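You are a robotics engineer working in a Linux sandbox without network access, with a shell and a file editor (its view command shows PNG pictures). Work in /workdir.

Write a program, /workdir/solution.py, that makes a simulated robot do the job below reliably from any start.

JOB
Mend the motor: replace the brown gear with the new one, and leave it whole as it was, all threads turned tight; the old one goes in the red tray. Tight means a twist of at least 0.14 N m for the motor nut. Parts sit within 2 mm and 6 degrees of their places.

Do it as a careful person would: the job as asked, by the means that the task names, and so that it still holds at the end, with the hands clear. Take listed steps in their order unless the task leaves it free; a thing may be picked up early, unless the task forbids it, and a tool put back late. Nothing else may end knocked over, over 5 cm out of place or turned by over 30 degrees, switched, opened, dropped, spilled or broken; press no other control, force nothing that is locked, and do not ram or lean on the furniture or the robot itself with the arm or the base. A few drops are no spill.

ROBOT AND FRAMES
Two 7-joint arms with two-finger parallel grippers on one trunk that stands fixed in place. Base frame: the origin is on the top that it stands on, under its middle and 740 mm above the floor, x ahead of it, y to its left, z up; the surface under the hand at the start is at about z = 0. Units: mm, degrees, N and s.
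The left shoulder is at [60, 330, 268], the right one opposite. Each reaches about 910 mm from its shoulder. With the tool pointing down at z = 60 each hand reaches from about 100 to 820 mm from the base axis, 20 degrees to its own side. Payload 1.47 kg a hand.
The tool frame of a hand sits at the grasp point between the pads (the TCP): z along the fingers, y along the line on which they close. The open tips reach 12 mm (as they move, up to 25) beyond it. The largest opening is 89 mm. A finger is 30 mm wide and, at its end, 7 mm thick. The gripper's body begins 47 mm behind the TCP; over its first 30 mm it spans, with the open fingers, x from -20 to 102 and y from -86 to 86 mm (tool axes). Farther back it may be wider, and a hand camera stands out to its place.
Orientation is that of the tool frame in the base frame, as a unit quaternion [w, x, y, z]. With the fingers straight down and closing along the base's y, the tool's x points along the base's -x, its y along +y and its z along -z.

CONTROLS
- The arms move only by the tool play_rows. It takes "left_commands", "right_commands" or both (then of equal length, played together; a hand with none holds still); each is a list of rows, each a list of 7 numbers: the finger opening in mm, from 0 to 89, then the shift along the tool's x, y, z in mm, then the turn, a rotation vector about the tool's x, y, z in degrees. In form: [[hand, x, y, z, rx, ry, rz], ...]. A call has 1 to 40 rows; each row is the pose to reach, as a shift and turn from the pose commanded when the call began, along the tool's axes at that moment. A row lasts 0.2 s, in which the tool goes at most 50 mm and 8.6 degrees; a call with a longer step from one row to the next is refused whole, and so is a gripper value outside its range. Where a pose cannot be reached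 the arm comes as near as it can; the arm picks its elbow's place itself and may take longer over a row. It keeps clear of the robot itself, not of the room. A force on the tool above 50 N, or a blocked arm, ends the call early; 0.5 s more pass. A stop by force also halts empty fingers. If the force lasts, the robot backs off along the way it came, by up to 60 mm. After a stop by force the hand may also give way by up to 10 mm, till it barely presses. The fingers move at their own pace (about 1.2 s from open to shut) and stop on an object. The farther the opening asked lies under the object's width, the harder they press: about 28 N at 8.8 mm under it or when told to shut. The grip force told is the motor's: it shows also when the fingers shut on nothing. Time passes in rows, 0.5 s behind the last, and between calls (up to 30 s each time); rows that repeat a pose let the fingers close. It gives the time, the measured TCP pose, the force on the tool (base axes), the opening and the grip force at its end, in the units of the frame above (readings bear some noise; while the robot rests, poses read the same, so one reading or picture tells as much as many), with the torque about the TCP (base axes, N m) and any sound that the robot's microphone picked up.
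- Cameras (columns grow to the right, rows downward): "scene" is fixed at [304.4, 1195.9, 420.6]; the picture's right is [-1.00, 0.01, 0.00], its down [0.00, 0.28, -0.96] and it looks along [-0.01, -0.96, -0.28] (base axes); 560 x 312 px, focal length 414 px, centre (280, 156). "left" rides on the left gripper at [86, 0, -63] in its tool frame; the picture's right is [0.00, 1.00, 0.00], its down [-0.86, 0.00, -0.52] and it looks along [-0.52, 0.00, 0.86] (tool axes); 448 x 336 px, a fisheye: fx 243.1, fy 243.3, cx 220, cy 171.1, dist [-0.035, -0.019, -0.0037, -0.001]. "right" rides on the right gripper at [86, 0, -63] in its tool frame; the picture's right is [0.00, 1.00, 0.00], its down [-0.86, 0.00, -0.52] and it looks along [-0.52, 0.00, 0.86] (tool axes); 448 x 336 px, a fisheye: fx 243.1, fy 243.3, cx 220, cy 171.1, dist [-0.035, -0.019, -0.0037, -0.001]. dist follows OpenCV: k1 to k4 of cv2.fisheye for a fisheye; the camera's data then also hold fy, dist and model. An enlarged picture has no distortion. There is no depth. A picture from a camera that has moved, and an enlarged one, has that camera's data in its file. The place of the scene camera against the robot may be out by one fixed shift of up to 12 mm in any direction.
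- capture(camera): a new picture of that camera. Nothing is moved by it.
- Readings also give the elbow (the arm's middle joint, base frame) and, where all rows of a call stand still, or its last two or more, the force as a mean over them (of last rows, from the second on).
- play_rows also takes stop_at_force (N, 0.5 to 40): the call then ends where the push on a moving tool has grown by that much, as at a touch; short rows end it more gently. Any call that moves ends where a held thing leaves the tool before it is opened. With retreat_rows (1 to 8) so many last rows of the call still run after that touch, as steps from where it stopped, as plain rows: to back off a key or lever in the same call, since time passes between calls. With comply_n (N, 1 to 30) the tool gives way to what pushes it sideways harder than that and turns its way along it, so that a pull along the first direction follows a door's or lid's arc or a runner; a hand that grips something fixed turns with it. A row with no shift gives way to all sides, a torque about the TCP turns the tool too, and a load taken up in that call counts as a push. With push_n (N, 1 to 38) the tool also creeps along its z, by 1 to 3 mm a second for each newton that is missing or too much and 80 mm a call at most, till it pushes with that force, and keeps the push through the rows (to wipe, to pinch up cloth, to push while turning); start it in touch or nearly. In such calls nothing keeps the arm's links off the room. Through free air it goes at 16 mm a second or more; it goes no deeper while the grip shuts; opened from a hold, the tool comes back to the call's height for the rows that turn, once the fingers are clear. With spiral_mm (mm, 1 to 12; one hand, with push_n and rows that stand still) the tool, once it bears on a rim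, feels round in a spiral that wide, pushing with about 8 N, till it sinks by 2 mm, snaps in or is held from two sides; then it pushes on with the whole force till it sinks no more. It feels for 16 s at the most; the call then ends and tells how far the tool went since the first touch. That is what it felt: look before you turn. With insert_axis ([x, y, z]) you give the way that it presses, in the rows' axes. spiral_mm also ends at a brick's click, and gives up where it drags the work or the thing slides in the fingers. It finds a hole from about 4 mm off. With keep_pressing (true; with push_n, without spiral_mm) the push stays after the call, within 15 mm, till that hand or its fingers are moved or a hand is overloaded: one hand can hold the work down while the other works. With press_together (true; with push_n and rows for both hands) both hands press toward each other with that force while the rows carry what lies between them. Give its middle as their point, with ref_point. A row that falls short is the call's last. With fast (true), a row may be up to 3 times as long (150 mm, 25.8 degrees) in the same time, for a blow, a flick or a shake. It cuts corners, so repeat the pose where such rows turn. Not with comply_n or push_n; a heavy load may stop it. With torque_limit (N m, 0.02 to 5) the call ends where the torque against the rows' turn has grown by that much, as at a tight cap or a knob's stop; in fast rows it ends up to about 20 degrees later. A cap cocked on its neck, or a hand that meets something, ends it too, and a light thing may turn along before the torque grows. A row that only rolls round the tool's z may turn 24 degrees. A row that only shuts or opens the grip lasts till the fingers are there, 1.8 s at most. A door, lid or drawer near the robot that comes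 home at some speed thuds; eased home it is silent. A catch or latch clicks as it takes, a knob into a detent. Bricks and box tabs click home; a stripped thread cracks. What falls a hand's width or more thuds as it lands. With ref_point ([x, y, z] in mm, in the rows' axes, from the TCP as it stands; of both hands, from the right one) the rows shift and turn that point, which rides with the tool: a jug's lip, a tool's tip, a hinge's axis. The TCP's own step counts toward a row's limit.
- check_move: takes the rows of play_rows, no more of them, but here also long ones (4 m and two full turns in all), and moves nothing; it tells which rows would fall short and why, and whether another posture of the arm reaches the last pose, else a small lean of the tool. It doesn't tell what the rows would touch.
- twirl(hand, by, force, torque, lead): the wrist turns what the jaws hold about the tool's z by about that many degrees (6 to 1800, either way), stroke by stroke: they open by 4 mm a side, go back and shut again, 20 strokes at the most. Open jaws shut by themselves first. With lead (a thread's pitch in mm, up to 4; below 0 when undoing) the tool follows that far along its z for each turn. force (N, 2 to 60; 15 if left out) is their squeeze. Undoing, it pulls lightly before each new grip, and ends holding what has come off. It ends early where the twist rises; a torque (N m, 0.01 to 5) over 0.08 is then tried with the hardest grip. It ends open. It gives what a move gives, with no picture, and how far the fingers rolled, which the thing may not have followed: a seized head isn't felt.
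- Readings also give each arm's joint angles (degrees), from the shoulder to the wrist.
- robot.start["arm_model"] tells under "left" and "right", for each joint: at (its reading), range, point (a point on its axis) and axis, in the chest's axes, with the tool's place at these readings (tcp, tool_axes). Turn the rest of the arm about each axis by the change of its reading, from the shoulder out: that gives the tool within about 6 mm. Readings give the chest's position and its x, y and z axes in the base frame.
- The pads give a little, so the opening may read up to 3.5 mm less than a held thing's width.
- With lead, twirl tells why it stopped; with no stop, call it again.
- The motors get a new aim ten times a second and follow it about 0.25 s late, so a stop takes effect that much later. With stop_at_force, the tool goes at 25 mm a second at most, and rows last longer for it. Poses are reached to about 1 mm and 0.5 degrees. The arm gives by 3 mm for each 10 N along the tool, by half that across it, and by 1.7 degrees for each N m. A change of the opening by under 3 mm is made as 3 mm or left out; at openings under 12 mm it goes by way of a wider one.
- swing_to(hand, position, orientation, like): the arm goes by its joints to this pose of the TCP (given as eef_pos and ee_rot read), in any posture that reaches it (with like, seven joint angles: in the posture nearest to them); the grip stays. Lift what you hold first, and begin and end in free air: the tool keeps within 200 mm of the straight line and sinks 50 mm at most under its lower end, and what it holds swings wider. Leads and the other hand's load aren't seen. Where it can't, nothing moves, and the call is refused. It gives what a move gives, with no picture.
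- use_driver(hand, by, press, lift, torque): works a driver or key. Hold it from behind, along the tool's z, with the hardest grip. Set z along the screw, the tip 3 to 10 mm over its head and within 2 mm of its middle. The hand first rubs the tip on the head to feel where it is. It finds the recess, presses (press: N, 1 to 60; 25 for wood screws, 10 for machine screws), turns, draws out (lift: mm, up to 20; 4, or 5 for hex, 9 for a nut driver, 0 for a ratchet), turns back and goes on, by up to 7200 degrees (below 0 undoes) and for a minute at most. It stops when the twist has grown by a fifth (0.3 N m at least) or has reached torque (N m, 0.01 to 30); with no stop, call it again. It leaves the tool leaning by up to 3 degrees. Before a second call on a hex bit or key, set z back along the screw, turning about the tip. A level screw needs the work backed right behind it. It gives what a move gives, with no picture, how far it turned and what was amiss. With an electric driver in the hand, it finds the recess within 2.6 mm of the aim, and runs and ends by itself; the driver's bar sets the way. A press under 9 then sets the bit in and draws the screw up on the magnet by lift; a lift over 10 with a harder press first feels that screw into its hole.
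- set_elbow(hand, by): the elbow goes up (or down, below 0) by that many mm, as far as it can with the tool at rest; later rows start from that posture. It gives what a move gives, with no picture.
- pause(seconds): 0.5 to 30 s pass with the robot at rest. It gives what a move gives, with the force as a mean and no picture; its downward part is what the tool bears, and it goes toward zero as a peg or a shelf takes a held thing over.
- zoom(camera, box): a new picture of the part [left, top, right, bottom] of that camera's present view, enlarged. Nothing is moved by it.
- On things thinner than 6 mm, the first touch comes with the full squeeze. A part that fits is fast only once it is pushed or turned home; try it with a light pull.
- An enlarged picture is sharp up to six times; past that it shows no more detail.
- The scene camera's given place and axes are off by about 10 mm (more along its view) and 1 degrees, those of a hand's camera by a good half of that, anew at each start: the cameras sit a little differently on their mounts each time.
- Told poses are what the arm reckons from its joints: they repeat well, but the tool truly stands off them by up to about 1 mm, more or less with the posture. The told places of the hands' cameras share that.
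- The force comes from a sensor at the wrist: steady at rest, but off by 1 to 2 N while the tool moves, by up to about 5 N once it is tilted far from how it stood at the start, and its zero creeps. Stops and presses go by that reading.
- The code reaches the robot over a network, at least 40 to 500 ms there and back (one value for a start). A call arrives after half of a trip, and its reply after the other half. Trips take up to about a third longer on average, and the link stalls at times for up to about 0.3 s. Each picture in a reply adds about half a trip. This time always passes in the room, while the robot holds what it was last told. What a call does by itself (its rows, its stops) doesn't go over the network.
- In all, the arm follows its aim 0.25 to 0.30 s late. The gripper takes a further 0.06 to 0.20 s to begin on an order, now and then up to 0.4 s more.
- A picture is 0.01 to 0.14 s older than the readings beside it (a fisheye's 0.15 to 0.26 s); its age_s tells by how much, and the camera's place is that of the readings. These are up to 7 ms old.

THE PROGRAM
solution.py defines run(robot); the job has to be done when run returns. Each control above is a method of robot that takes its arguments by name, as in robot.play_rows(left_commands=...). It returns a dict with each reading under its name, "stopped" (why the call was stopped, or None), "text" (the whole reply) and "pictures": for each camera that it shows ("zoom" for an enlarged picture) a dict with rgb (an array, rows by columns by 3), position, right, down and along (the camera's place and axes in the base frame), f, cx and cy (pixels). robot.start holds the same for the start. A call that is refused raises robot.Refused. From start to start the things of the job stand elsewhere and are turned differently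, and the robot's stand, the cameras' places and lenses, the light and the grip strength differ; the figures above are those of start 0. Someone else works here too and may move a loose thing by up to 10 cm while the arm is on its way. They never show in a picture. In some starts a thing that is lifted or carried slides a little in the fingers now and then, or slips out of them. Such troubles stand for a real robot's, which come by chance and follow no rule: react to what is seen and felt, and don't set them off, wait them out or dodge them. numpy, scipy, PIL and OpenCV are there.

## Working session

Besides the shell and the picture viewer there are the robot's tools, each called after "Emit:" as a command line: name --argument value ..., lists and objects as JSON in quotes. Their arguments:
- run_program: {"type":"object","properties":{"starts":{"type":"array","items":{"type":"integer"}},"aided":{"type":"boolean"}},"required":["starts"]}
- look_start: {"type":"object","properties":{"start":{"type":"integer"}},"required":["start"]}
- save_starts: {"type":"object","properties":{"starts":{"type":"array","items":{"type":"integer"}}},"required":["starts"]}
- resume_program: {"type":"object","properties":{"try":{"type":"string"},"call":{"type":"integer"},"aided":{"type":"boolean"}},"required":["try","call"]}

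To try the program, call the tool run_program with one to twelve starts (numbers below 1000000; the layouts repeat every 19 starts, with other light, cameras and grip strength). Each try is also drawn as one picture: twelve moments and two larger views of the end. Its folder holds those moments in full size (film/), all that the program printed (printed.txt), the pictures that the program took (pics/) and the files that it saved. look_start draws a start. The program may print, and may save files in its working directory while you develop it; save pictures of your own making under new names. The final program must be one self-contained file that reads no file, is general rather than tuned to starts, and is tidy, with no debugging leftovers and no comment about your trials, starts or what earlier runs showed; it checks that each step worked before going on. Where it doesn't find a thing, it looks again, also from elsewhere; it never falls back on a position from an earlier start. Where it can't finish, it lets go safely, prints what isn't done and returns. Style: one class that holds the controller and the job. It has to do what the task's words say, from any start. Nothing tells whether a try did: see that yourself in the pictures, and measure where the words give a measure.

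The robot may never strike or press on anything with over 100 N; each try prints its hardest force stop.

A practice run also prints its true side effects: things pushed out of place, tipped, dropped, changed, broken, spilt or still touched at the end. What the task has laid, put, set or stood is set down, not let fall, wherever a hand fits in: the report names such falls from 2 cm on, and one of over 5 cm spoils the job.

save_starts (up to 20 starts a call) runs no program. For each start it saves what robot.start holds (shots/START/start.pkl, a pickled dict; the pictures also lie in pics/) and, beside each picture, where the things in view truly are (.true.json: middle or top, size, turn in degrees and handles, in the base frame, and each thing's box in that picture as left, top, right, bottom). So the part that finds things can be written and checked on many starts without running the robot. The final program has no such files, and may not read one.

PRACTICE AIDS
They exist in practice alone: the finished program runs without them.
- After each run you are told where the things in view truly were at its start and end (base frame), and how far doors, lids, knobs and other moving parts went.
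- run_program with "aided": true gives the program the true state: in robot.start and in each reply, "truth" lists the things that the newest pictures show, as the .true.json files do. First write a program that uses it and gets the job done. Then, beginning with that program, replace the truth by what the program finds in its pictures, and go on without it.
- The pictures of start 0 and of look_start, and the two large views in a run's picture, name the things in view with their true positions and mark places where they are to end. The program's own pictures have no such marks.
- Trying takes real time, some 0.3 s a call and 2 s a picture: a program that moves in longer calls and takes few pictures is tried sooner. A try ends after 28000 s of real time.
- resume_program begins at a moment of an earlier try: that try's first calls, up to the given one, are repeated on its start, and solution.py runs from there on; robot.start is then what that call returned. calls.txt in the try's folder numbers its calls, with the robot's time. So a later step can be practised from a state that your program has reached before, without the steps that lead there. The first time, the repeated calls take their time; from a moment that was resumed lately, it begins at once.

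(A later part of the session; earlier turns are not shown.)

```bash
cd /workdir && wc -l dev/main.py dev/hook.py && cat dev/main.py
```

```text
  834 dev/main.py
   44 dev/hook.py
  878 total
"""Mend the hub motor: strip it down to its gears, change the brown one and build it up again.

The left arm does the work, fingers down. Units are mm, degrees and N, in the robot's base frame.
A part's pose is [x, y, z, yaw, lean about x, lean about y] of the middle of its underside.
"""
import cv2
import numpy as np
from scipy.optimize import least_squares
from scipy.spatial.transform import Rotation


def heading(degrees):
    return np.array([np.cos(np.radians(degrees)), np.sin(np.radians(degrees))])


def bearing_of(vector):
    return np.degrees(np.arctan2(vector[1], vector[0]))


def nearest(angle, period, wanted):
    """The angle, give or take whole periods, that lies closest to the wanted one."""
    return wanted + (angle - wanted + period / 2) % period - period / 2


def circle(radius, z, wall=0.0, at=(0.0, 0.0), count=48, arc=(0, 360), hole=False):
    """Outline points: rows of x, y, z, the outward normal's x, y and the depth of the wall below."""
    out = heading(arc[0] + (np.arange(count) + 0.5) / count * (arc[1] - arc[0])).T
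    return np.c_[at + radius * out, np.full(count, z), -out if hole else out, np.full(count, wall)]


def band(inner, outer, z, wall=0.0, at=(0.0, 0.0), count=48):
    return np.r_[circle(outer, z, wall, at, count), circle(inner, z, wall, at, count, hole=True)]


def flat(normal, distance, span, z, wall, count=8):
    return np.array([[*(distance * heading(normal) + s * heading(normal + 90)), z, *heading(normal), wall]
                     for s in np.linspace(*span, count)])


BOARD_Z = 12.0
PAD = 8.0
AXLE_TOP = 137.0
PIN_CIRCLE = 27.0
PITCH = 1.25
TIGHT = 0.26    # N m, with a good margin over the 0.14 that the nut needs
SHOULDER = np.array([60.0, 330.0])
THIRDS, SIXTHS = range(0, 360, 120), range(0, 360, 60)

# Looks: the colour (tone) inside the outline, the turn after which it repeats (period), the share of
# it that has to be seen, and the colour and radius of a patch that shows it from afar (mark).
# Sizes: radius, height, the width between the fingers, the height of the fingertips over the
# underside (bite), that of the underside in the motor (seat) and where teeth or pins meet (mesh).
# The round parts have facets; turned by that angle (facet) off a corner, the fingers lie flat on two.
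GEAR = dict(tone='blue', period=0, share=0.6, mark=('blue', 9), outline=band(6.22, 9.24, 12),
            radius=19, height=12, width=38, bite=2, seat=75, on='gear set', mesh=86.5)
PARTS = {
    'nut': dict(
        tone='dark', period=60, share=0.4, mark=('dark', 10),
        outline=np.vstack([flat(a, 9.5, (-4.4, 4.4), 15, 15) for a in SIXTHS] + [circle(6.25, 15, count=24)]),
        radius=11, height=15, width=19, bite=1.8, seat=127, on='shell'),
    'washer': dict(
        tone='red', period=0, share=0.52, mark=('red', 12), outline=band(6.27, 12.45, 5, 5),
        radius=12.5, height=5, width=23.2, facet=22.5, bite=0.7, seat=122, on='shell'),
    'shell': dict(
        tone='dark', period=60, share=0.5, mark=('stain', 13),
        outline=np.vstack([circle(2.05, 78, 0, 17.5 * heading(a), 12) for a in SIXTHS]),
        radius=60, height=78, width=42.5, facet=15, bite=62, seat=44, on='bearing'),
    'bearing': dict(
        tone='red', period=0, share=0.45, mark=('red', 11), outline=band(8.6, 11.75, 8),
        radius=14, height=8, width=27, facet=15, bite=0.7, seat=101, on='gear set'),
    'retainer': dict(
        tone='blue', period=120, share=0.25, mark=('blue', 13),
        outline=np.vstack([rows for a in THIRDS for rows in (
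            circle(7.96, 3, 3, PIN_CIRCLE * heading(a), 20, (a - 135, a + 135)),
            circle(4.3, 3, 3, PIN_CIRCLE * heading(a), 16, hole=True),
            circle(10.95, 14, 14, count=8, arc=(a + 32, a + 88)),
            flat(a + 90, 4.9, (-19, -12), 3, 3, 6), flat(a - 90, 4.9, (12, 19), 3, 3, 6))]),
        radius=35, height=14, width=20.3, facet=22.5, bite=7.4, seat=87, on='gear set', mesh=93.5),
    'new gear': GEAR,
    'brown gear': GEAR,
    'gear set': dict(
        tone='blue', period=120, share=0.3, mark=('blue', 9), radius=46, height=12, seat=75,
        outline=np.vstack([circle(9.24, 12, 0, PIN_CIRCLE * heading(a), 32) for a in THIRDS])),
}

# Poses from which the hand's camera overlooks the bench: x, y, z, yaw, pitch.
LOOKOUTS = [(420, 310, 400, -45, 20), (330, 250, 400, -135, 15), (450, 450, 380, -135, 15), (300, 430, 400, -45, 20)]


class MotorRepair:
    def __init__(self, robot):
        self.robot = robot
        self.now = robot.start
        self.aim, self.yaw, self.pitch, self.grip = self.tcp, 0.0, 0.0, 89.0
        self.turn = self.facing(0)  # the commanded rotation; aim is the commanded place
        self.drifted = False        # whether a stop has left these two only roughly known
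        camera = robot.start['pictures']['left']
        self.lens = dict(camera, position=(camera['position'] - self.tcp) @ self.axes,
                         **{key: camera[key] @ self.axes for key in ('right', 'down', 'along')})
        self.mount = np.zeros(6)    # how the camera sits off its told place: shift and turn
        self.home = None            # the tool's yaw with the camera facing from the motor to the tray
        self.motor = None           # the axle's x, y
        self.tray = None            # the tray's x, y, yaw
        self.built_yaw = {}         # how parts were turned in the motor
        self.spots = {}             # where parts are to be parked
        self.lying = {}             # the poses of the parts that are out of their seats
        self.held = None            # the part in the fingers,
        self.offset = None          # its place along the tool's axes
        self.twist = 0.0            # and its yaw against the tool's

    # ------------------------------------------------------------------ moving

    @property
    def tcp(self):
        return np.array(self.now['left_eef_pos'], float)

    @property
    def axes(self):
        return Rotation.from_quat(np.roll(self.now['left_ee_rot'], -1)).as_matrix()

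    @property
    def force(self):
        return np.array(self.now['left_wrist_force'], float)

    @property
    def ahead(self):
        """The level direction from the fingers to the camera's side."""
        return heading(self.yaw + 180)

    @property
    def hang(self):
        """From the TCP to the underside of the held part."""
        return self.facing(self.yaw).apply(self.offset)

    @staticmethod
    def facing(yaw, pitch=0.0):
        return Rotation.from_euler('ZY', [yaw, 180 + pitch], degrees=True)

    @staticmethod
    def reach_of_tips(opening):
        return np.interp(opening, [0, 19, 30, 38, 45, 55, 70, 89], [24.7, 25.3, 25, 24.5, 23.8, 22.3, 18.9, 12.5])

    @staticmethod
    def handy(yaw, period, xy, bias=0.0):
        """Of the yaws that grip alike, the one nearest to the middle of the wrist's free range there."""
        return nearest(yaw, period, bearing_of(xy[:2] - SHOULDER) - 150 + bias)

    def move(self, *legs, **guards):
        """Play legs, each a dict of the xy, z, yaw, pitch and grip to reach, with the step and turn of a row.

        An empty leg is a row of standing still. Tells whether the arm got there without a stop.
        """
        poses, at, yaw, pitch, grip = [], self.aim, self.yaw, self.pitch, self.grip
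        for leg in legs:
            to = np.r_[leg.get('xy', at)[:2], leg.get('z', at[2])]
            roll, nod, grip = leg.get('yaw', yaw) - yaw, leg.get('pitch', pitch) - pitch, leg.get('grip', grip)
            way = np.linalg.norm(to - at)
            turn = leg.get('turn', 23.5 if way < 6 and nod == pitch == 0 else 8.4)
            count = int(np.ceil(max(way / leg.get('step', 40), np.hypot(roll, nod) / turn, 0.5) - 1e-6))
            poses += [(grip, at + s * (to - at), yaw + s * roll, pitch + s * nod) for s in np.arange(1, count + 1) / count]
            _, at, yaw, pitch = poses[-1]
        for first in range(0, len(poses), 40):
            batch, before = poses[first:first + 40], self.yaw
            back = self.turn.inv()
            rows = [np.r_[g, back.apply(p - self.aim), (back * self.facing(y, n)).as_rotvec(degrees=True)].tolist()
                    for g, p, y, n in batch]
            self.now = self.robot.play_rows(left_commands=rows, **guards)
            self.grip, self.aim, self.yaw, self.pitch = batch[-1]
            self.turn = self.facing(self.yaw, self.pitch)
            stopped = bool(self.now['stopped']) or np.linalg.norm(self.aim - self.tcp) > 12
            if stopped and 'stop_at_force' in guards and np.linalg.norm((self.aim - self.tcp)[:2]) < 2.5:
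                self.aim = np.r_[self.aim[:2], self.tcp[2]]
            elif stopped or 'push_n' in guards:
                self.aim, self.turn, self.drifted = self.tcp, Rotation.from_matrix(self.axes), True
                self.yaw = nearest(bearing_of(self.axes[:, 1]) - 90, 360, (before + self.yaw) / 2)
            self.check_grip()
            if stopped:
                return False
        return True

    def check_grip(self):
        """Notice when the held part has left the fingers."""
        if not self.held or self.grip > 0:
            return
        least = PARTS[self.held]['width'] - 5
        if self.now['stopped'] and not any(word in self.now['stopped'] for word in ('force', 'torque')):
            self.now = self.robot.pause(seconds=0.5)
        if self.now['left_gripper_width'] < least:
            name, self.held = self.held, None
            self.lying[name] = np.r_[self.tcp[:2], BOARD_Z, self.yaw + self.twist, 0, 0]
            raise RuntimeError(f'the {name} slipped out of the fingers')

    def swing(self, x, y, z, yaw, pitch=0.0, like=None):
        """Go by the joints, into the posture with the elbow up unless another is given."""
        azimuth = bearing_of([x, y] - SHOULDER)
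        like = like or [-azimuth - 15, -45, 15, 140, 10, 85, 175 + yaw - azimuth]
        self.now = self.robot.swing_to(
            hand='left', position=[float(x), float(y), float(z)], like=[float(a) for a in like],
            orientation=np.roll(self.facing(yaw, pitch).as_quat(), 1).tolist())
        self.aim, self.yaw, self.pitch = np.array([x, y, z], float), yaw, pitch
        self.turn, self.drifted = self.facing(yaw, pitch), bool(self.now['stopped'])
        if self.drifted:
            self.aim, self.turn = self.tcp, Rotation.from_matrix(self.axes)
        self.check_grip()
        if self.drifted:
            raise RuntimeError('the arm did not reach its pose')

    def travel(self, xy, z, yaw=None, **more):
        """Go to a pose above everything on the way, and come to rest there."""
        yaw = self.yaw if yaw is None else yaw
        level = AXLE_TOP + 12 + (-self.hang[2] if self.held else 25)
        if np.linalg.norm(xy[:2] - self.aim[:2]) < 45 and not self.drifted:
            level = min(level, self.aim[2])
        level = max(level, z)
        legs = [dict(z=level, step=30), {}] if self.aim[2] < level - 1 else []
        if self.drifted:
            self.move(*legs, {})
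            self.swing(*self.aim, self.yaw, self.pitch, like=list(self.now['left_joint angles']))
            legs = []
        if abs(yaw - self.yaw) > 35 and self.pitch == 0:
            legs.append(dict(yaw=yaw))
        legs.append(dict(xy=xy, z=level, yaw=yaw, pitch=0.0, **more))
        if level > z:
            legs += [{}, dict(z=z, step=30)]
        if not self.move(*legs, {}, {}):
            raise RuntimeError('the arm was stopped on its way')
        self.drifted = np.linalg.norm(self.aim - self.tcp) > 1.8

    def clear_right_hand(self):
        axes = Rotation.from_quat(np.roll(self.now['right_ee_rot'], -1)).as_matrix()
        way = (np.array([300.0, -220.0, 430.0]) - self.now['right_eef_pos']) @ axes
        count = int(np.linalg.norm(way) / 45) + 1
        self.now = self.robot.play_rows(right_commands=[[89.0, *(way * (i + 1) / count).tolist(), 0, 0, 0] for i in range(count)])

    # ------------------------------------------------------------------ seeing

    def in_camera(self, picture, points, mount):
        axes = np.c_[picture['right'], picture['down'], picture['along']]
        return ((points - picture['position']) @ axes - mount[:3]) @ Rotation.from_rotvec(mount[3:], degrees=True).as_matrix()

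    def project(self, picture, points):
        q = self.in_camera(picture, points, self.mount)
        if picture.get('model') == 'fisheye':
            off = np.hypot(q[..., 0], q[..., 1]) + 1e-9
            angle = np.arctan2(off, q[..., 2])
            scale = np.where(angle < 1.3, angle * np.polyval(np.r_[picture['dist'][::-1], 1], angle ** 2), 9) / off
        else:
            scale = 1 / np.maximum(q[..., 2], 1e-3)
        return q[..., :2] * scale[..., None] * [picture['f'], picture.get('fy', picture['f'])] + [picture['cx'], picture['cy']]

    def sample(self, picture, image, points):
        """The image's values at a 2-d array of points in space; NaN outside of the picture."""
        pixels = np.clip(self.project(picture, points) - 0.5, -9, 9999).astype(np.float32)
        return cv2.remap(image, pixels[..., 0], pixels[..., 1], cv2.INTER_LINEAR, borderValue=(np.nan,) * 3)

    @staticmethod
    def plane(middle, z, half, step, yaw=0.0):
        """A square grid of points on a level plane; its columns run toward yaw."""
        ticks = np.arange(-half, half + step / 2, step)
        xy = middle[:2] + ticks[None, :, None] * heading(yaw) + ticks[:, None, None] * heading(yaw + 90)
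        return np.dstack([xy, np.full(xy.shape[:2], z)])

    @staticmethod
    def tone(picture, name):
        """How red, blue, brown, dark or other than light grey (stain) each pixel is, whatever the light."""
        colour = cv2.GaussianBlur(picture['rgb'].astype(np.float32), (0, 0), 0.8)
        (r, g, b), total = cv2.split(colour), colour.sum(axis=2) + 30
        if name == 'dark':
            return -0.3 * np.log(colour.max(axis=2) + 8)
        if name == 'stain':
            return np.ptp(colour, axis=2) / total - 0.3 * np.log(g + 8)
        return {'red': r - np.maximum(g, b), 'blue': b - (r + 2 * g) / 3, 'brown': r - b}[name] / total

    def wide(self):
        return self.robot.capture(camera='left')['pictures']['left']

    def close_up(self, point, radius):
        """An enlarged picture that holds a ball of that radius round the point."""
        camera = dict(self.lens, position=self.tcp + self.axes @ self.lens['position'],
                      **{key: self.axes @ self.lens[key] for key in ('right', 'down', 'along')})
        size = np.array(self.lens['rgb'].shape[1::-1], float)
        half = np.clip(1.1 * camera['f'] * radius / np.linalg.norm(point - camera['position']), size[0] / 12, size[1] / 2.2)
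        middle = np.clip(self.project(camera, point), half + 0.01, size - half - 0.01)
        return self.robot.zoom(camera='left', box=np.r_[middle - half, middle + half].tolist())['pictures']['zoom']
< truncated lines 289-514 >
... + 180), z + higher, yaw)
            return self.locate(name, np.r_[xy[:2], seat, turn, 0, 0], reach)

        def views():
            yield view(self.motor, 0, 5)
            yield view(self.motor, 40, 14)
            for pose in self.search(name, np.r_[self.motor, seat, turn], [seat]):
                yield view(pose, 0, 6)

        pose = self.first(views(), f'the {name} was not found in the motor')
        self.motor = pose[:2]
        self.built_yaw.setdefault(name, pose[3])
        return pose

    def find_loose(self, name, yaw):
        """The pose of a part that is out of its seat: where it was last, else wherever it is now."""
        part = PARTS[name]

        def view(guess):
            z = max(guess[2] + part['height'] + 60, AXLE_TOP + 40 if self.near_motor(guess, 150) else 125)
            self.travel(guess[:2] - PIN_CIRCLE * heading(yaw + 180), z, yaw, grip=part['width'] + 10)
            return self.locate(name, guess, 9, loose=True)

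        def views():
            yield view(self.lying[name])
            for pose in self.search(name, self.lying[name], [BOARD_Z, 40, 70, 100, 125]):
                yield view(pose)

        self.lying[name] = self.first(views(), f'the {name} was not found')
        return self.lying[name]

    def find_tray(self):
        """The tray's middle, looked up anew with a part in the hand."""
        def views():
            self.travel(self.tray[:2] - 70 * self.ahead, 220)
            yield self.spot_tray(self.wide())
            for lookout in LOOKOUTS:
                yield self.spot_tray(self.overlook(lookout))

        self.tray = self.first(views(), 'the tray was not found')
        self.note('tray', self.tray)
        return self.tray[:2]

    @staticmethod
    def first(sightings, complaint):
        for sighting in sightings:
            if sighting is not None:
                return sighting
        raise RuntimeError(complaint)

    def near_motor(self, xy, distance):
        return np.linalg.norm(xy[:2] - self.motor) < distance

    def check_hand(self):
        """Measure how the held part sits in the fingers; it has to sit level and near their middle."""
        pose = self.locate(self.held, np.r_[self.tcp + self.hang, self.yaw + self.twist, 0, 0], 9, loose=True)
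        if pose is None:
            raise RuntimeError(f'the {self.held} has shifted in the fingers')
        seen = self.facing(self.yaw).inv().apply(pose[:3] - self.tcp)
        self.note('offset', seen, self.offset, pose[3] - self.yaw - self.twist)
        if np.linalg.norm(seen - self.offset) < 1.6:
            seen[0] = (seen[0] + self.offset[0]) / 2
        self.offset, self.twist = seen, pose[3] - self.yaw
        if np.hypot(*pose[4:]) > 3.5 or abs(self.offset[0]) > 7:
            raise RuntimeError(f'the {self.held} has shifted in the fingers')

    # ------------------------------------------------------------------ handling

    def grasp(self, name, pose, yaw):
        part = PARTS[name]
        z = pose[2] + part['bite'] + self.reach_of_tips(part['width'])
        self.move(dict(xy=pose, yaw=yaw, grip=part['width'] + 12), {}, dict(z=z + min(part['height'], 20) + 4, step=20))
        self.move(dict(z=z, step=5), stop_at_force=5)
        if self.aim[2] < z + 2.5:
            self.move(dict(grip=0))
        if self.grip > 0 or abs(self.now['left_gripper_width'] - part['width']) > 2.5:
            self.open_and_rise(part['width'])
            raise RuntimeError(f'the {name} could not be gripped')
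        self.held, self.twist = name, pose[3] - yaw
        self.offset = self.facing(yaw).inv().apply(pose[:3] - self.tcp) * [1, 0, 1]

    def open_and_rise(self, width):
        self.move(dict(grip=width + 9), dict(z=self.aim[2] + 12, step=6), dict(z=self.aim[2] + 45, step=25))

    def release(self):
        name, self.lying[self.held] = self.held, np.r_[self.tcp + self.hang, self.yaw + self.twist, 0, 0]
        self.held = None
        self.open_and_rise(PARTS[name]['width'])

    def lift(self):
        """Take the held part up, clear of the axle if it is on the motor."""
        clear = AXLE_TOP + 4 - self.hang[2]
        if not self.near_motor(self.aim, 60) or self.aim[2] > clear:
            return
        if self.held == 'nut' and self.near_motor(self.aim, 5):
            self.unscrew()
        elif self.held == 'bearing' and self.near_motor(self.aim, 5):
            self.wring(clear)
        elif not self.move(dict(z=min(self.aim[2] + 55, clear), step=5), stop_at_force=14):
            name = self.held
            self.move(dict(z=self.aim[2] - 25, step=3), stop_at_force=6)
            self.release()
            raise RuntimeError(f'the {name} was stuck')

    def wring(self, z):
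        """Work a tight part along the axle by turning it to and fro, which takes little axial force."""
        start, yaw = self.aim[2], self.yaw
        count = 2 * int(np.ceil(abs(z - start) / 9))
        for i in range(0, count, 2):
            there, back = (start + (z - start) * (i + k) / count for k in (1, 2))
            self.move(dict(z=there, yaw=yaw - 130), dict(z=back, yaw=yaw))
            if self.force[2] > 25:
                return

    def set_down(self, place):
        """Stand the held part at that place."""
        name = self.held
        self.travel(place, place[2] + 16 - self.hang[2], self.grip_yaw(name))
        self.move(dict(z=self.aim[2] - 36, step=2.5), stop_at_force=3)
        self.release()
        self.lying[name][2] = place[2]

    def lower_into(self, place):
        """Lower the held part over its axle or pin, feeling for the bore and the mesh."""
        part, hang, yaw = PARTS[self.held], self.hang, self.yaw
        low = place[2] - hang[2]
        floor = max(low, place[2] + part['bite'] + self.reach_of_tips(part['width']) - 1)
        twists = iter((1, -1, 2, -2, 3) * 2)
        for _ in range(8):
            if self.aim[2] > floor + 1.5:
                self.move(dict(z=low - 1.2, step=5), stop_at_force=10)
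            self.note('lowered', self.tcp[2] + hang[2] - place[2])
            if self.tcp[2] < floor + 1.5:
                return
            if abs(self.tcp[2] + hang[2] - part.get('mesh', 0)) < 2.5:
                self.move(dict(z=self.aim[2] + 2), dict(yaw=yaw + next(twists) * (3.5 if part is GEAR else 1.5)))
            else:
                self.move({}, {}, push_n=8, spiral_mm=3)
        raise RuntimeError(f'the {self.held} did not go down')

    def press_home(self, name, place):
        """Press on a part with the fingertips astride its axle, and feel whether it is down in its seat."""
        part = PARTS[name]
        opening = 15 if part['width'] < 30 else 22
        top = place[2] + part['height'] + self.reach_of_tips(opening)
        self.move(dict(xy=place, grip=opening), {}, dict(z=min(self.aim[2], top + 24), step=15))
        self.move(dict(z=top - 14, step=4), stop_at_force=8)
        proud = self.tcp[2] - top
        self.note('proud', name, proud)
        self.move(dict(z=AXLE_TOP + 40, step=20))
        self.lying[name][:3] = place + [0, 0, max(proud, 0)]
        if abs(proud) > 1.5:
            raise RuntimeError(f'the {name} did not sit in its place')

    def attempt(self, step, *names):
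        """Run a step; after a setback, put away what is in the hand and begin the step anew."""
        for tries_left in range(5, -1, -1):
            try:
                self.put_away()
                return step(*names)
            except (RuntimeError, self.robot.Refused) as setback:
                print('Setback:', setback)
                self.note('SETBACK', str(setback))
                if not tries_left:
                    raise

    def put_away(self):
        """Take what the hand holds to the tray or to its parking place."""
        if self.held:
            self.lift()
            self.set_down(np.r_[self.find_tray(), BOARD_Z + 4] if self.held == 'brown gear' else self.spots[self.held])

    def grip_yaw(self, name):
        """The tool's yaw for a part that is turned as in the motor: flat on its facets, or between the gears."""
        if PARTS[name] is GEAR:
            return self.handy(self.built_yaw['gear set'], 180, self.motor)
        return self.home + PARTS[name].get('facet', 0)

    def pick_up(self, name):
        """Take a part that is out of its seat."""
        part, yaw = PARTS[name], self.grip_yaw(name)
        pose = self.find_loose(name, yaw)
        if name == 'nut':
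            yaw = nearest(pose[3] - 90, 60, yaw)
        elif part['period']:
            yaw += nearest(pose[3] - self.built_yaw[name], part['period'], 0)
        self.grasp(name, pose, yaw)
        self.lift()

    def regrip(self, xy, yaw):
        """The legs that let go of the nut, turn back and grip it anew."""
        return [dict(grip=PARTS['nut']['width'] + 9), dict(xy=xy), dict(yaw=yaw), dict(grip=0)]

    def unscrew(self):
        """Undo the held nut by half turns, with a light pull after each, until it lifts off."""
        start = self.handy(self.yaw, 60, self.motor, -100)
        xy, z, legs = self.motor, self.aim[2], self.regrip(self.motor, start) if abs(self.yaw - start) > 1 else []
        for _ in range(24):
            z += PITCH / 2
            self.move(*legs, dict(z=z, yaw=start + 180), dict(z=z + 2.5), {})
            if self.force[2] > -3 and self.move(dict(z=z + 14, step=4), stop_at_force=7):
                self.twist = nearest(self.twist, 60, 90)
                return
            xy = xy + 0.05 * self.force[:2]
            legs = [dict(z=z)] + self.regrip(xy, start)
        self.release()
        raise RuntimeError('the nut did not come off')

    def screw_down(self, start):
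        """Run the held nut down its thread by half turns, until it meets the washer."""
        xy, z, legs = self.aim[:2], self.aim[2] - 1, []
        for stroke in range(20):
            z -= PITCH / 2
            near_seat = z + self.hang[2] < PARTS['nut']['seat'] + 1
            if legs:
                self.move(*legs)
            if not self.move(dict(z=z, yaw=start - 180, turn=9 if near_seat else 23.5), torque_limit=0.12):
                self.note('nut seated', stroke, self.yaw, self.tcp[2] + self.hang[2])
                if self.tighten(xy, start):
                    return True
                start = nearest(self.yaw, 60, start)
            xy = xy + 0.05 * self.force[:2]
            legs = self.regrip(xy, start)
        return False

    def tighten(self, xy, start):
        """Turn on in small steps. Tells whether the twist has reached TIGHT and stays there."""
        yaw = nearest(self.yaw, 60, start - 50)
        self.move(*self.regrip(xy, yaw), {})
        width, twists = self.now['left_gripper_width'], []
        for turned in np.arange(2.5, 60, 2.5):
            self.move(dict(yaw=yaw - turned))
            twists.append(self.now['left_moment'][2])
            if len(twists) > 2 and (np.mean(twists[-3:]) > TIGHT or self.now['left_gripper_width'] > width + 1):
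                break
        self.note('twists', twists, self.now['left_gripper_width'] - width)
        return np.mean(twists[-3:]) > 0.8 * TIGHT

    # ------------------------------------------------------------------ the job

    def worn_pin(self, gears):
        """The place of the pin that the brown gear came on."""
        return gears[:2] + PIN_CIRCLE * heading(gears[3])

    def find_brown_gear(self):
        gears = self.find_in_motor('gear set', self.home)
        picture = self.close_up(gears[:3] + [0, 0, 12], 52)
        brown = [self.brownness(picture, np.r_[gears[:2] + PIN_CIRCLE * heading(gears[3] + a), gears[2]]) for a in THIRDS]
        if max(brown) - np.median(brown) < 0.08:
            raise RuntimeError('no brown gear was found')
        self.built_yaw['gear set'] = gears[3] + THIRDS[int(np.argmax(brown))]

    def take_off(self, name):
        """Take a part from the motor to its parking place, or to the tray, and see that it lies there."""
        part, yaw = PARTS[name], self.grip_yaw(name)
        if name not in self.lying:
            if part is GEAR or name == 'retainer':
                gears = self.find_in_motor('gear set', yaw)
                pose = np.r_[self.worn_pin(gears) if part is GEAR else gears[:2], part['seat'], gears[3:]]
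                self.built_yaw[name] = pose[3]
            elif name == 'nut':
                pose = self.find_in_motor(name, yaw)
                yaw = self.handy(pose[3] - 90, 60, self.motor, -100)
            else:
                pose = self.find_in_motor(name, yaw)
            self.grasp(name, pose, yaw)
            self.put_away()
        for _ in range(2):
            pose = self.find_loose(name, self.grip_yaw(name))
            goal = self.tray if part is GEAR else self.spots[name]
            if np.linalg.norm(pose[:2] - goal[:2]) < 25 and pose[2] < BOARD_Z + 12:
                return
            self.pick_up(name)
            self.put_away()
        raise RuntimeError(f'the {name} did not stay where it was put')

    def put_on(self, name):
        """Fetch a part, fit it to the motor and feel that it is home."""
        part = PARTS[name]
        yaw = self.handy(self.home, 1, self.motor, 75) if name == 'nut' else self.grip_yaw(name)
        self.pick_up(name)
        under = self.find_in_motor(part['on'], yaw)
        self.check_hand()
        if name in ('retainer', 'shell'):
            self.move(dict(yaw=nearest((under[3] if name == 'retainer' else self.built_yaw[name]) - self.twist, part['period'], yaw)))
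        place = np.r_[self.worn_pin(under) if part is GEAR else under[:2], part['seat']]
        self.move(dict(xy=place[:2] - self.hang[:2], step=20), {})
        done = True
        if name in ('bearing', 'nut'):
            self.move(dict(z=AXLE_TOP - 8 - self.hang[2], step=3), stop_at_force=4)
            self.note('touch', name, self.tcp[2] + self.hang[2])
        if name == 'nut':
            done = self.screw_down(yaw)
        elif name == 'bearing':
            for deeper in (2, 6):
                self.wring(place[2] - self.hang[2] - deeper)
            self.move(dict(z=self.tcp[2]))
        else:
            self.lower_into(place)
        self.release()
        self.press_home(name, place)
        if not done:
            raise RuntimeError('the nut did not turn tight')
        del self.lying[name]

    def mend(self):
        self.clear_right_hand()
        self.find_motor()
        self.survey()
        for name in ('nut', 'washer', 'shell', 'bearing', 'retainer'):
            self.attempt(self.take_off, name)
        self.attempt(self.find_brown_gear)
        self.attempt(self.take_off, 'brown gear')
        self.attempt(self.put_on, 'new gear')
        self.swing(*self.motor, 200, self.home)
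        for name in ('retainer', 'bearing', 'shell', 'washer', 'nut'):
            self.attempt(self.put_on, name)
        self.travel(self.motor + 120 * heading(self.home + 180), 300, self.home)

    def note(self, *what):
        pass


def run(robot):
    MotorRepair(robot).mend()
```

```bash
cd /workdir && cat dev/hook.py dev/ed.py dev/lg.sh dev/ov.py dev/mont.py; ls; ls tries 2>/dev/null | tail -30
```

```text
# ---- development hook
import traceback
np.set_printoptions(precision=2, suppress=True, linewidth=220)
class _Tap:
    def __init__(s, robot):
        s._r = robot; s.setbacks = 0; s.start = robot.start; s.Refused = robot.Refused; s.log = open('log.txt', 'w'); s.n = 0; s.t = 0; s.truth = {}
    def w(s, line):
        s.log.write(line + '\n'); s.log.flush()
    def __getattr__(s, name):
        f = getattr(s._r, name)
        def call(**kw):
            r = f(**kw); s.n += 1; s.t = r.get('t', s.t)
            opts = {k: v for k, v in kw.items() if 'commands' not in k and k not in ('hand', 'camera', 'box', 'like', 'orientation')}
            if name in ('capture', 'zoom'):
                t = r.get('truth'); t = (t if isinstance(t, list) else t.get('things', [])) if t else []
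                news = []
                for o in t:
                    if 'centre' in o and 'plug' not in o['name'] and 'lead' not in o['name']:
                        v = (o['centre'], o.get('yaw'), o.get('tilt'))
                        if v not in s.truth.setdefault(o['name'], [])[-(3 if o['name'] == 'gear' else 1):]: s.truth[o['name']].append(v); news.append(f"{o['name']} {v[0]} y{v[1]} t{v[2]}")
                s.w(f"#{s.n} {name} " + '; '.join(news))
            else:
                extra = [l for l in r['text'].split('\n') if not l.startswith(('right_', 'chest', 'left_', 't:', 'truth', 'left joints allow', 'right joints allow'))]
                q = Rotation.from_quat(np.roll(r['left_ee_rot'], -1)).as_matrix()
                s.w(f"#{s.n} t={s.t} {name[:4]} {opts or ''} p={r['left_eef_pos']} y={np.degrees(np.arctan2(-q[1,0], -q[0,0])):.1f} F={r['left_wrist_force']} Mz={r['left_moment'][2]} w={r['left_gripper_width']} j={np.round(r['left_joint angles']).astype(int).tolist()} " + ' | '.join(extra)[:260])
            return r
        return call
def _note(self, *what):
    if what[0] == 'SETBACK':
        self.robot.setbacks += 1
        if self.robot.setbacks > 7: raise KeyError('too many setbacks')
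    self.robot.w('    ' + ' '.join(str(np.round(w, 2)) if not isinstance(w, (str, dict)) and w is not None else str(w) for w in what))
MotorRepair.note = _note
def run(robot):
    tap = _Tap(robot)
    if 'left' not in robot.start.get('pictures', {}):   # resumed
        tap.start = dict(tap.pause(seconds=0.5), pictures=tap.capture(camera='left')['pictures'])
    job = MotorRepair(tap)
    try:
        job.mend()
    except Exception as e:
        tap.w(traceback.format_exc()); print('FAILED', repr(e), tap.n)
class Ed:
    def __init__(s, path='dev/main.py'): s.path = path; s.t = open(path).read()
    def rep(s, a, b):
        assert s.t.count(a) == 1, (s.t.count(a), a); s.t = s.t.replace(a, b)
    def between(s, a, b, new):
        assert s.t.count(a) == 1, (s.t.count(a), a); i = s.t.index(a); k = s.t.index(b, i); s.t = s.t[:i] + new + s.t[k:]
    def save(s):
        compile(s.t, s.path, 'exec'); open(s.path, 'w').write(s.t)
#!/bin/bash
# compact log: lg.sh run from to [width]
awk -v a=$2 -v b=$3 '/^#/{n=substr($1,2)+0} n>=a && n<=b' runs/$1/log.txt | sed -e 's/ j=\[[^]]*\]//' -e 's/stopped in row/STOP/' -e 's/ (left hand): the force on the tool changed.*//' -e "s/{'stop_at_force': \([0-9]*\)}/sf\1/" -e 's/  */ /g' | cut -c1-${4:-150}
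"""overlay: python3 dev/ov.py out run:call:name:loose[:x,y,z,yaw] ...   (guess and mount are read from the log)"""
import sys, re, glob, pickle; sys.path.insert(0, 'dev')
from main import *
from vis import load
from PIL import Image
np.set_printoptions(precision=2, suppress=True, linewidth=200)
class R: start = pickle.load(open('shots/0/start.pkl', 'rb'))
nums = lambda s: np.array(s.split(), float)
def job(run):
    j = MotorRepair(R); log = open(f'runs/{run}/log.txt').read()
    j.mount = nums(re.findall(r'calibration \[([^\]]*)\]', log)[-1])[:6]
    return j, log
def pic(run, call):
    log = open(f'runs/{run}/log.txt').read()
    calls = [int(c) for c in re.findall(r'#(\d+) (?:zoom|capture)', log)]
    files = sorted((f for f in glob.glob(f'runs/{run}/pics/*.png') if not f.split('/')[-1].startswith('000_')), key=lambda f: int(f.split('/')[-1].split('_')[0]))
    return load(files[calls.index(int(call))])
def fits(run):
    j, log = job(run)
    for call, rest in re.findall(r'#(\d+) zoom[^\n]*\n((?:    [^\n]*\n)*)', log):
        for name, loose, share, pose, d in re.findall(r'fit (\w+) loose=(\d) share=(\S+) \[([^\]]*)\] \[([^\]]*)\]', rest):
            yield int(call), name, int(loose), float(share), nums(pose), nums(pose) - nums(d)
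def draw(j, p, name, pose, scale=1.5, tone=False):
    im = p['rgb'] if not tone else np.dstack([np.clip(128 + 400 * j.tone(p, PARTS[name]['tone']), 0, 255).astype(np.uint8)] * 3)
    im = cv2.resize(np.ascontiguousarray(im), None, fx=scale, fy=scale, interpolation=cv2.INTER_CUBIC)
    if pose is not None:
        pts, _ = j.silhouette(PARTS[name], pose, p['position'])
        for q in j.project(p, pts): cv2.circle(im, tuple((q * scale).astype(int).tolist()), 1, (0, 255, 0), -1)
    return im
if __name__ == '__main__':
    tiles = []
    for arg in sys.argv[2:]:
        run, call, *opt = arg.split(':'); j, log = job(run); j.note = print
        p = pic(run, call)
        _, name, loose, share, pose, guess = [f for f in fits(run) if f[0] == int(call)][0]
        PARTS[name]['share'] = 0
        got = j.fit(p, name, guess, 6 if np.linalg.norm((pose - guess)[:2]) < 6 else 14, bool(loose))
        tiles.append(draw(j, p, name, got, 1.5 if len(sys.argv) < 7 else 1, 't' in opt))
    n = 2 if len(tiles) < 5 else 3; tiles += [tiles[0] * 0] * (-len(tiles) % n)
    Image.fromarray(np.vstack([np.hstack(tiles[i:i + n]) for i in range(0, len(tiles), n)])).save(sys.argv[1])
import sys
from PIL import Image, ImageDraw
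def mont(files, out, n=3, scale=1.0):
    ims=[Image.open(f).convert('RGB') for f in files]
    ims=[i.resize((int(i.width*scale),int(i.height*scale)),Image.LANCZOS) for i in ims]
    w=max(i.width for i in ims); h=max(i.height for i in ims)
    n=min(n,len(ims))
    im=Image.new('RGB',(w*n,h*((len(ims)+n-1)//n)))
    for k,i in enumerate(ims):
        ImageDraw.Draw(i).text((3,3),'/'.join(files[k].split('/')[-3::2]),fill=(255,255,0))
        im.paste(i,((k%n)*w,(k//n)*h))
    im.save(out)
if __name__=='__main__':
    mont(sys.argv[4:], sys.argv[1], int(sys.argv[2]), float(sys.argv[3]))
dev
pics
runs
shots
solution.py
start0
```

```bash
cd /workdir && sed -n 286,520p dev/main.py
```

```text
    @staticmethod
    def silhouette(part, pose, eye):
        """The part's outline as seen from the eye: walls that face it end at their lower edge."""
        outline = part['outline']
        turn = (Rotation.from_rotvec([*pose[4:], 0], degrees=True) * Rotation.from_euler('z', pose[3], degrees=True)).as_matrix()
        points, normals = outline[:, :3] @ turn.T + pose[:3], outline[:, 3:5] @ turn[:, :2].T
        facing = np.sum(normals * (eye - points), axis=1) > 0
        return points - np.outer(facing * outline[:, 5], turn[:, 2]), normals

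    def rough_fit(self, picture, image, part, guess, reach):
        """Try all level shifts within reach, and all yaws."""
        grid = self.plane(np.zeros(2), 0.0, reach, 0.7).reshape(-1, 1, 3)
        best = -np.inf, guess
        for yaw in guess[3] + np.arange(-part['period'] / 2, part['period'] / 2 + 0.1, 3.0):
            pose = np.r_[guess[:3], yaw, guess[4:]]
            points, normals = self.silhouette(part, pose, picture['position'])
            step = (self.sample(picture, image, points - 0.9 * normals + grid)
                    - self.sample(picture, image, points + 0.9 * normals + grid))
            score = np.clip(np.nan_to_num(step), -0.05, 0.15).mean(axis=1)
            if score.max() > best[0]:
                best = score.max(), pose + np.r_[grid[score.argmax(), 0], 0, 0, 0]
        return best[1]

    def edges(self, picture, image, part, pose, span, grain):
        """The edge pixel near each outline point, and the direction across it in grains a pixel (zero if none)."""
        points, normals = self.silhouette(part, pose, picture['position'])
        normals = grain * normals
        steps = np.arange(-span - 0.3, span + 0.31, 0.05)
        profile = self.sample(picture, image, points[:, None] + steps[:, None] * normals[:, None])
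        windows = np.lib.stride_tricks.sliding_window_view(np.nan_to_num(-np.diff(profile)), 12, axis=1)
        first = windows.sum(axis=2).argmax(axis=1)
        slopes = windows[np.arange(len(points)), first]
        weights = np.maximum(slopes, 0) ** 2 + 1e-12
        points = points + normals * (steps[first] + 0.05 * weights @ (np.arange(12) + 0.5) / weights.sum(axis=1))[:, None]
        pixels = self.project(picture, points)
        across = (self.project(picture, points + np.cross([0, 0, 0.1], normals)) - pixels)[:, ::-1] * [1, -1]
        per_grain = 10 * np.sum(across * (self.project(picture, points + 0.1 * normals) - pixels), axis=1)
        return pixels, across * ((slopes.sum(axis=1) > 0.07) / (per_grain + 1e-12))[:, None]

    def fit(self, picture, name, guess, reach, loose):
        """The pose at which the outline lies best on the picture's edges, and the share of it that does.

        A loose fit finds height and lean too. Lengths across edges count in grains: a mm, or more from afar.
        """
        part = PARTS[name]
        image = self.tone(picture, part['tone'])
        pose = self.rough_fit(picture, image, part, guess, reach)
        free = np.diag([1, 1, loose, part['period'] > 0, loose, loose]).astype(float)
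        grain = max(1.0, np.linalg.norm(pose[:3] + [0, 0, part['height']] - picture['position']) / 190)

        def misfit(change):
            points, _ = self.silhouette(part, pose + free @ change, picture['position'])
            return np.r_[np.sum((self.project(picture, points) - pixels) * across, axis=1), 0.01 * change]

        for span in (1.4 / grain, 0.8, 0.4):
            pixels, across = self.edges(picture, image, part, pose, span, grain)
            result = least_squares(misfit, np.zeros(6), loss='cauchy', f_scale=span / 4)
            pose = pose + free @ result.x
        share = np.mean((np.abs(result.fun[:-6]) < 0.2) & across.any(axis=1))
        self.note(f'fit {name} loose={int(loose)} share={share:.2f}', pose, pose - guess)
        return pose, share

    def locate(self, name, guess, reach, loose=False):
        """A part's pose from a close-up, or None. Even a loose part is taken as level at the guessed height if that fits."""
        part = PARTS[name]
        size = np.linalg.norm(part['outline'][:, :2], axis=1).max()
        picture = self.close_up(guess[:3] + [0, 0, part['outline'][:, 2].mean()], size + reach + 2)
        pose, share = self.fit(picture, name, np.r_[guess[:4], 0, 0], reach, False)
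        if loose:
            free, better = self.fit(picture, name, guess, reach, True)
            if better > share + (-0.05 if abs(free[2] - guess[2]) > 2.5 else 0.15):
                pose, share = free, better
        if share < part['share'] or part is GEAR and (self.brownness(picture, pose) > 0.11) != (name == 'brown gear'):
            return None
        return pose

    def brownness(self, picture, gear):
        value = np.nanmedian(self.sample(picture, self.tone(picture, 'brown'), circle(13.5, gear[2] + 12, at=gear[:2])[None, :, :3]))
        self.note('brownness', value)
        return value

    def blobs(self, picture, tone, z, radius, around, half):
        """Where a patch of that tone and radius stands out on the plane at z, the clearest first."""
        grid = self.plane(around, z, half, 1.5)
        image = self.sample(picture, self.tone(picture, tone), grid)
        image = np.where(np.isnan(image), np.nanmedian(image), image).astype(np.float32)
        inner = cv2.GaussianBlur(image, (0, 0), radius / 2.5)
        turns = [np.round(heading(a) * (2 * radius + 2) / 1.5).astype(int) for a in range(0, 360, 30)]
        smooth = cv2.GaussianBlur(image, (0, 0), 2)
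        score = inner - np.sort([np.roll(smooth, tuple(t), (0, 1)) for t in turns], axis=0)[-4]
        peaks = np.argwhere((score == cv2.dilate(score, np.ones((15, 15)))) & (score > 0.025))
        return [grid[i, j, :2] for i, j in sorted(peaks, key=lambda p: -score[tuple(p)])]

    def spot_tray(self, picture):
        """The x, y and yaw of the red square, or None."""
        grid = self.plane(picture['position'], BOARD_Z + 18, 500, 2.0)
        red = (np.nan_to_num(self.sample(picture, self.tone(picture, 'red'), grid)) > 0.2).astype(np.uint8)
        for contour in cv2.findContours(red, cv2.RETR_EXTERNAL, cv2.CHAIN_APPROX_NONE)[0]:
            middle, sides, yaw = cv2.minAreaRect(contour)
            if 44 < min(sides) and max(sides) < 62 and cv2.contourArea(contour) > 0.85 * sides[0] * sides[1]:
                return np.r_[grid[0, 0, :2] + 2 * np.array(middle), yaw]
        return None

    def bare_board(self, picture):
        """A grid that runs from the motor toward the tray, and where on it the board is bare."""
        grid = self.plane((self.motor + self.tray[:2]) / 2, BOARD_Z, 300, 2.0, self.home + 180)
        colour = np.log(np.nan_to_num(self.sample(picture, cv2.GaussianBlur(picture['rgb'].astype(np.float32), (0, 0), 0.8), grid)) + 10)
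        light = colour.mean(axis=2)
        tint = colour - light[..., None]
        middle = len(grid) // 2
        grey = np.median(tint[middle - 10:middle + 30, middle - 35:middle + 35], axis=(0, 1))
        usual = cv2.medianBlur((light * 45).astype(np.uint8), 31) / 45
        bare = (np.abs(tint - grey).max(axis=2) < 0.1) & (light - usual < 0.17) & (light - usual > -0.45) & (light > 3.4)
        bare[:middle - 68] = bare[middle + 69:] = False
        labels = cv2.connectedComponents(cv2.morphologyEx(bare.astype(np.uint8), cv2.MORPH_OPEN, np.ones((5, 5))), connectivity=4)[1]
        board = np.bincount(labels[middle - 10:middle + 30, middle - 35:middle + 35].ravel(), minlength=2)[1:].argmax() + 1
        return grid[..., :2], labels == board

    def plan_spots(self, xy, bare):
        """Parking places on the bare board, close to the motor, with room for the fingers; or None."""
        along, aside = (xy - self.motor) @ heading(self.home + 180), np.abs((xy - self.motor) @ heading(self.home + 90))
        bare = bare & (np.hypot(along, aside) > 90) & (along > 0)
        cost, spots = along + 0.2 * aside, {}
        for name in ('shell', 'retainer', 'bearing', 'washer', 'nut'):
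            radius = PARTS[name]['radius']
            if radius > 30:
                room = cv2.getStructuringElement(cv2.MORPH_ELLIPSE, (radius + 4, radius + 4))
            else:
                room = np.ones((int(radius) + 18, 19), np.uint8)
            fits = cv2.erode(bare.astype(np.uint8), room, borderValue=0) > 0
            if spots:
                fits &= (xy - spots['shell'][:2]) @ heading(self.home + 180) > 82
            if not fits.any():
                return None
            spots[name] = np.r_[xy[fits][cost[fits].argmin()], BOARD_Z]
            bare &= np.linalg.norm(xy - spots[name][:2], axis=2) > radius + 3
        return spots

    def overlook(self, lookout):
        self.swing(*lookout)
        self.move({})
        return self.wide()

    def find_motor(self):
        seat = PARTS['shell']['seat']
        for pose in self.search('shell', np.array([380.0, 320.0, seat, 0.0]), [seat], LOOKOUTS):
            self.motor, self.home = pose[:2], self.handy(0, 1, pose, 40)
            if self.calibrate():
                return
        raise RuntimeError('the motor was not found')

    def survey(self):
        """Find the tray, the new gear and room to park the other parts."""
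        for lookout in LOOKOUTS:
            picture = self.overlook(lookout)
            self.tray = self.spot_tray(picture)
            if self.tray is None:
                continue
            self.home = self.handy(bearing_of(self.tray[:2] - self.motor), 180, self.motor)
            xy, bare = self.bare_board(picture)
            self.spots = self.plan_spots(xy, bare)
            board = cv2.convexHull(xy[bare].astype(np.float32))
            gears = [at for at in self.blobs(picture, 'blue', BOARD_Z + PAD + 12, 9, self.tray, 300)
                     if cv2.pointPolygonTest(board, at.tolist(), True) > 10]
            self.note('survey', self.motor, self.tray, self.home, gears[:1], self.spots and np.ravel(list(self.spots.values())))
            if self.spots and gears:
                self.spots['new gear'] = np.r_[gears[0], BOARD_Z + PAD]
                self.lying['new gear'] = np.r_[self.spots['new gear'], 0, 0, 0]
                return
        raise RuntimeError('the tray, the new gear or room to park the parts was not found')

    def calibrate(self):
        """Learn how the camera sits on the hand from views of the hub at several heights and yaws."""
        shell, sightings = PARTS['shell'], []
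        for back, z, turn in ((0, 300, 0), (55, 195, 0), (0, 178, 0), (0, 178, -140)):
            self.travel(self.motor - back * heading(self.home + 180), z, self.home + turn)
            guess = np.r_[self.motor, shell['seat'], self.home, 0, 0]
            picture = self.close_up(guess[:3] + [0, 0, shell['height']], 36)
            pose, share = self.fit(picture, 'shell', guess, 18, loose=True)
            if share < shell['share'] or abs(pose[2] - shell['seat']) > 20:
                return False
            top = pose[:3] + Rotation.from_rotvec([*pose[4:], 0], degrees=True).apply([0, 0, shell['height']])
            sightings.append((picture, self.in_camera(picture, top, self.mount)))
            self.motor = top[:2] if len(sightings) == 1 else self.motor

        def misfit(x):
            top = np.r_[x[6:], shell['seat'] + shell['height']]
            return np.concatenate([self.in_camera(p, top, x[:6]) - seen for p, seen in sightings] + [x[:6] * np.repeat([0.06, 0.5], 3)])

        result = least_squares(misfit, np.r_[self.mount, self.motor])
        self.note('calibration', result.x, result.fun[:-6])
        if np.abs(result.fun[:-6]).max() > 1.0:
            return False
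        self.mount, self.motor = result.x[:6], result.x[6:]
        return True

    def search(self, name, near, heights, lookouts=None):
        """Look over the bench for a part whose underside is at about one of these heights; yields rough poses."""
        part = PARTS[name]
        tone, radius = part['mark']
        reach = PIN_CIRCLE + 8 if name in ('gear set', 'retainer') else radius + 9
        others = [pose for other, pose in self.lying.items() if other != name]
        for lookout in lookouts or [(*(near[:2] - 40 * heading(self.home + 180)), 300, self.home, 10)] + LOOKOUTS:
            picture = self.overlook(lookout)
            eye, top = picture['position'], heights[0] + part['height']
            spots = [np.r_[xy, top] for xy in self.blobs(picture, tone, top, radius, near, 300)
                     if all(np.linalg.norm(xy - pose[:2]) > 12 for pose in others)]
            for spot in spots[:6]:
                close_up = self.close_up(spot, reach + min(part['radius'], 20))
                for z in heights:
                    at = eye + (spot - eye) * (z + part['height'] - eye[2]) / (top - eye[2])
                    pose, share = self.fit(close_up, name, np.r_[at[:2], z, near[3], 0, 0], reach, True)
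                    if share >= part['share'] and abs(pose[2] - z) < 25 and np.hypot(*pose[4:]) < 25:
                        yield pose
                        break
                if np.linalg.norm(self.aim - lookout[:3]) > 1:
                    self.overlook(lookout)

    def find_in_motor(self, name, yaw):
        """Look at a part in its seat, which tells where the axle stands."""
        seat, turn = PARTS[name]['seat'], self.built_yaw.get(name, self.home)

        def view(xy, higher, reach):
            back, z = (72, 238) if self.held == 'shell' else (PIN_CIRCLE, 182)
            self.travel(xy[:2] - back * heading(yaw + 180), z + higher, yaw)
            return self.locate(name, np.r_[xy[:2], seat, turn, 0, 0], reach)

        def views():
            yield view(self.motor, 0, 5)
            yield view(self.motor, 40, 14)
            for pose in self.search(name, np.r_[self.motor, seat, turn], [seat]):
                yield view(pose, 0, 6)

        pose = self.first(views(), f'the {name} was not found in the motor')
        self.motor = pose[:2]
```

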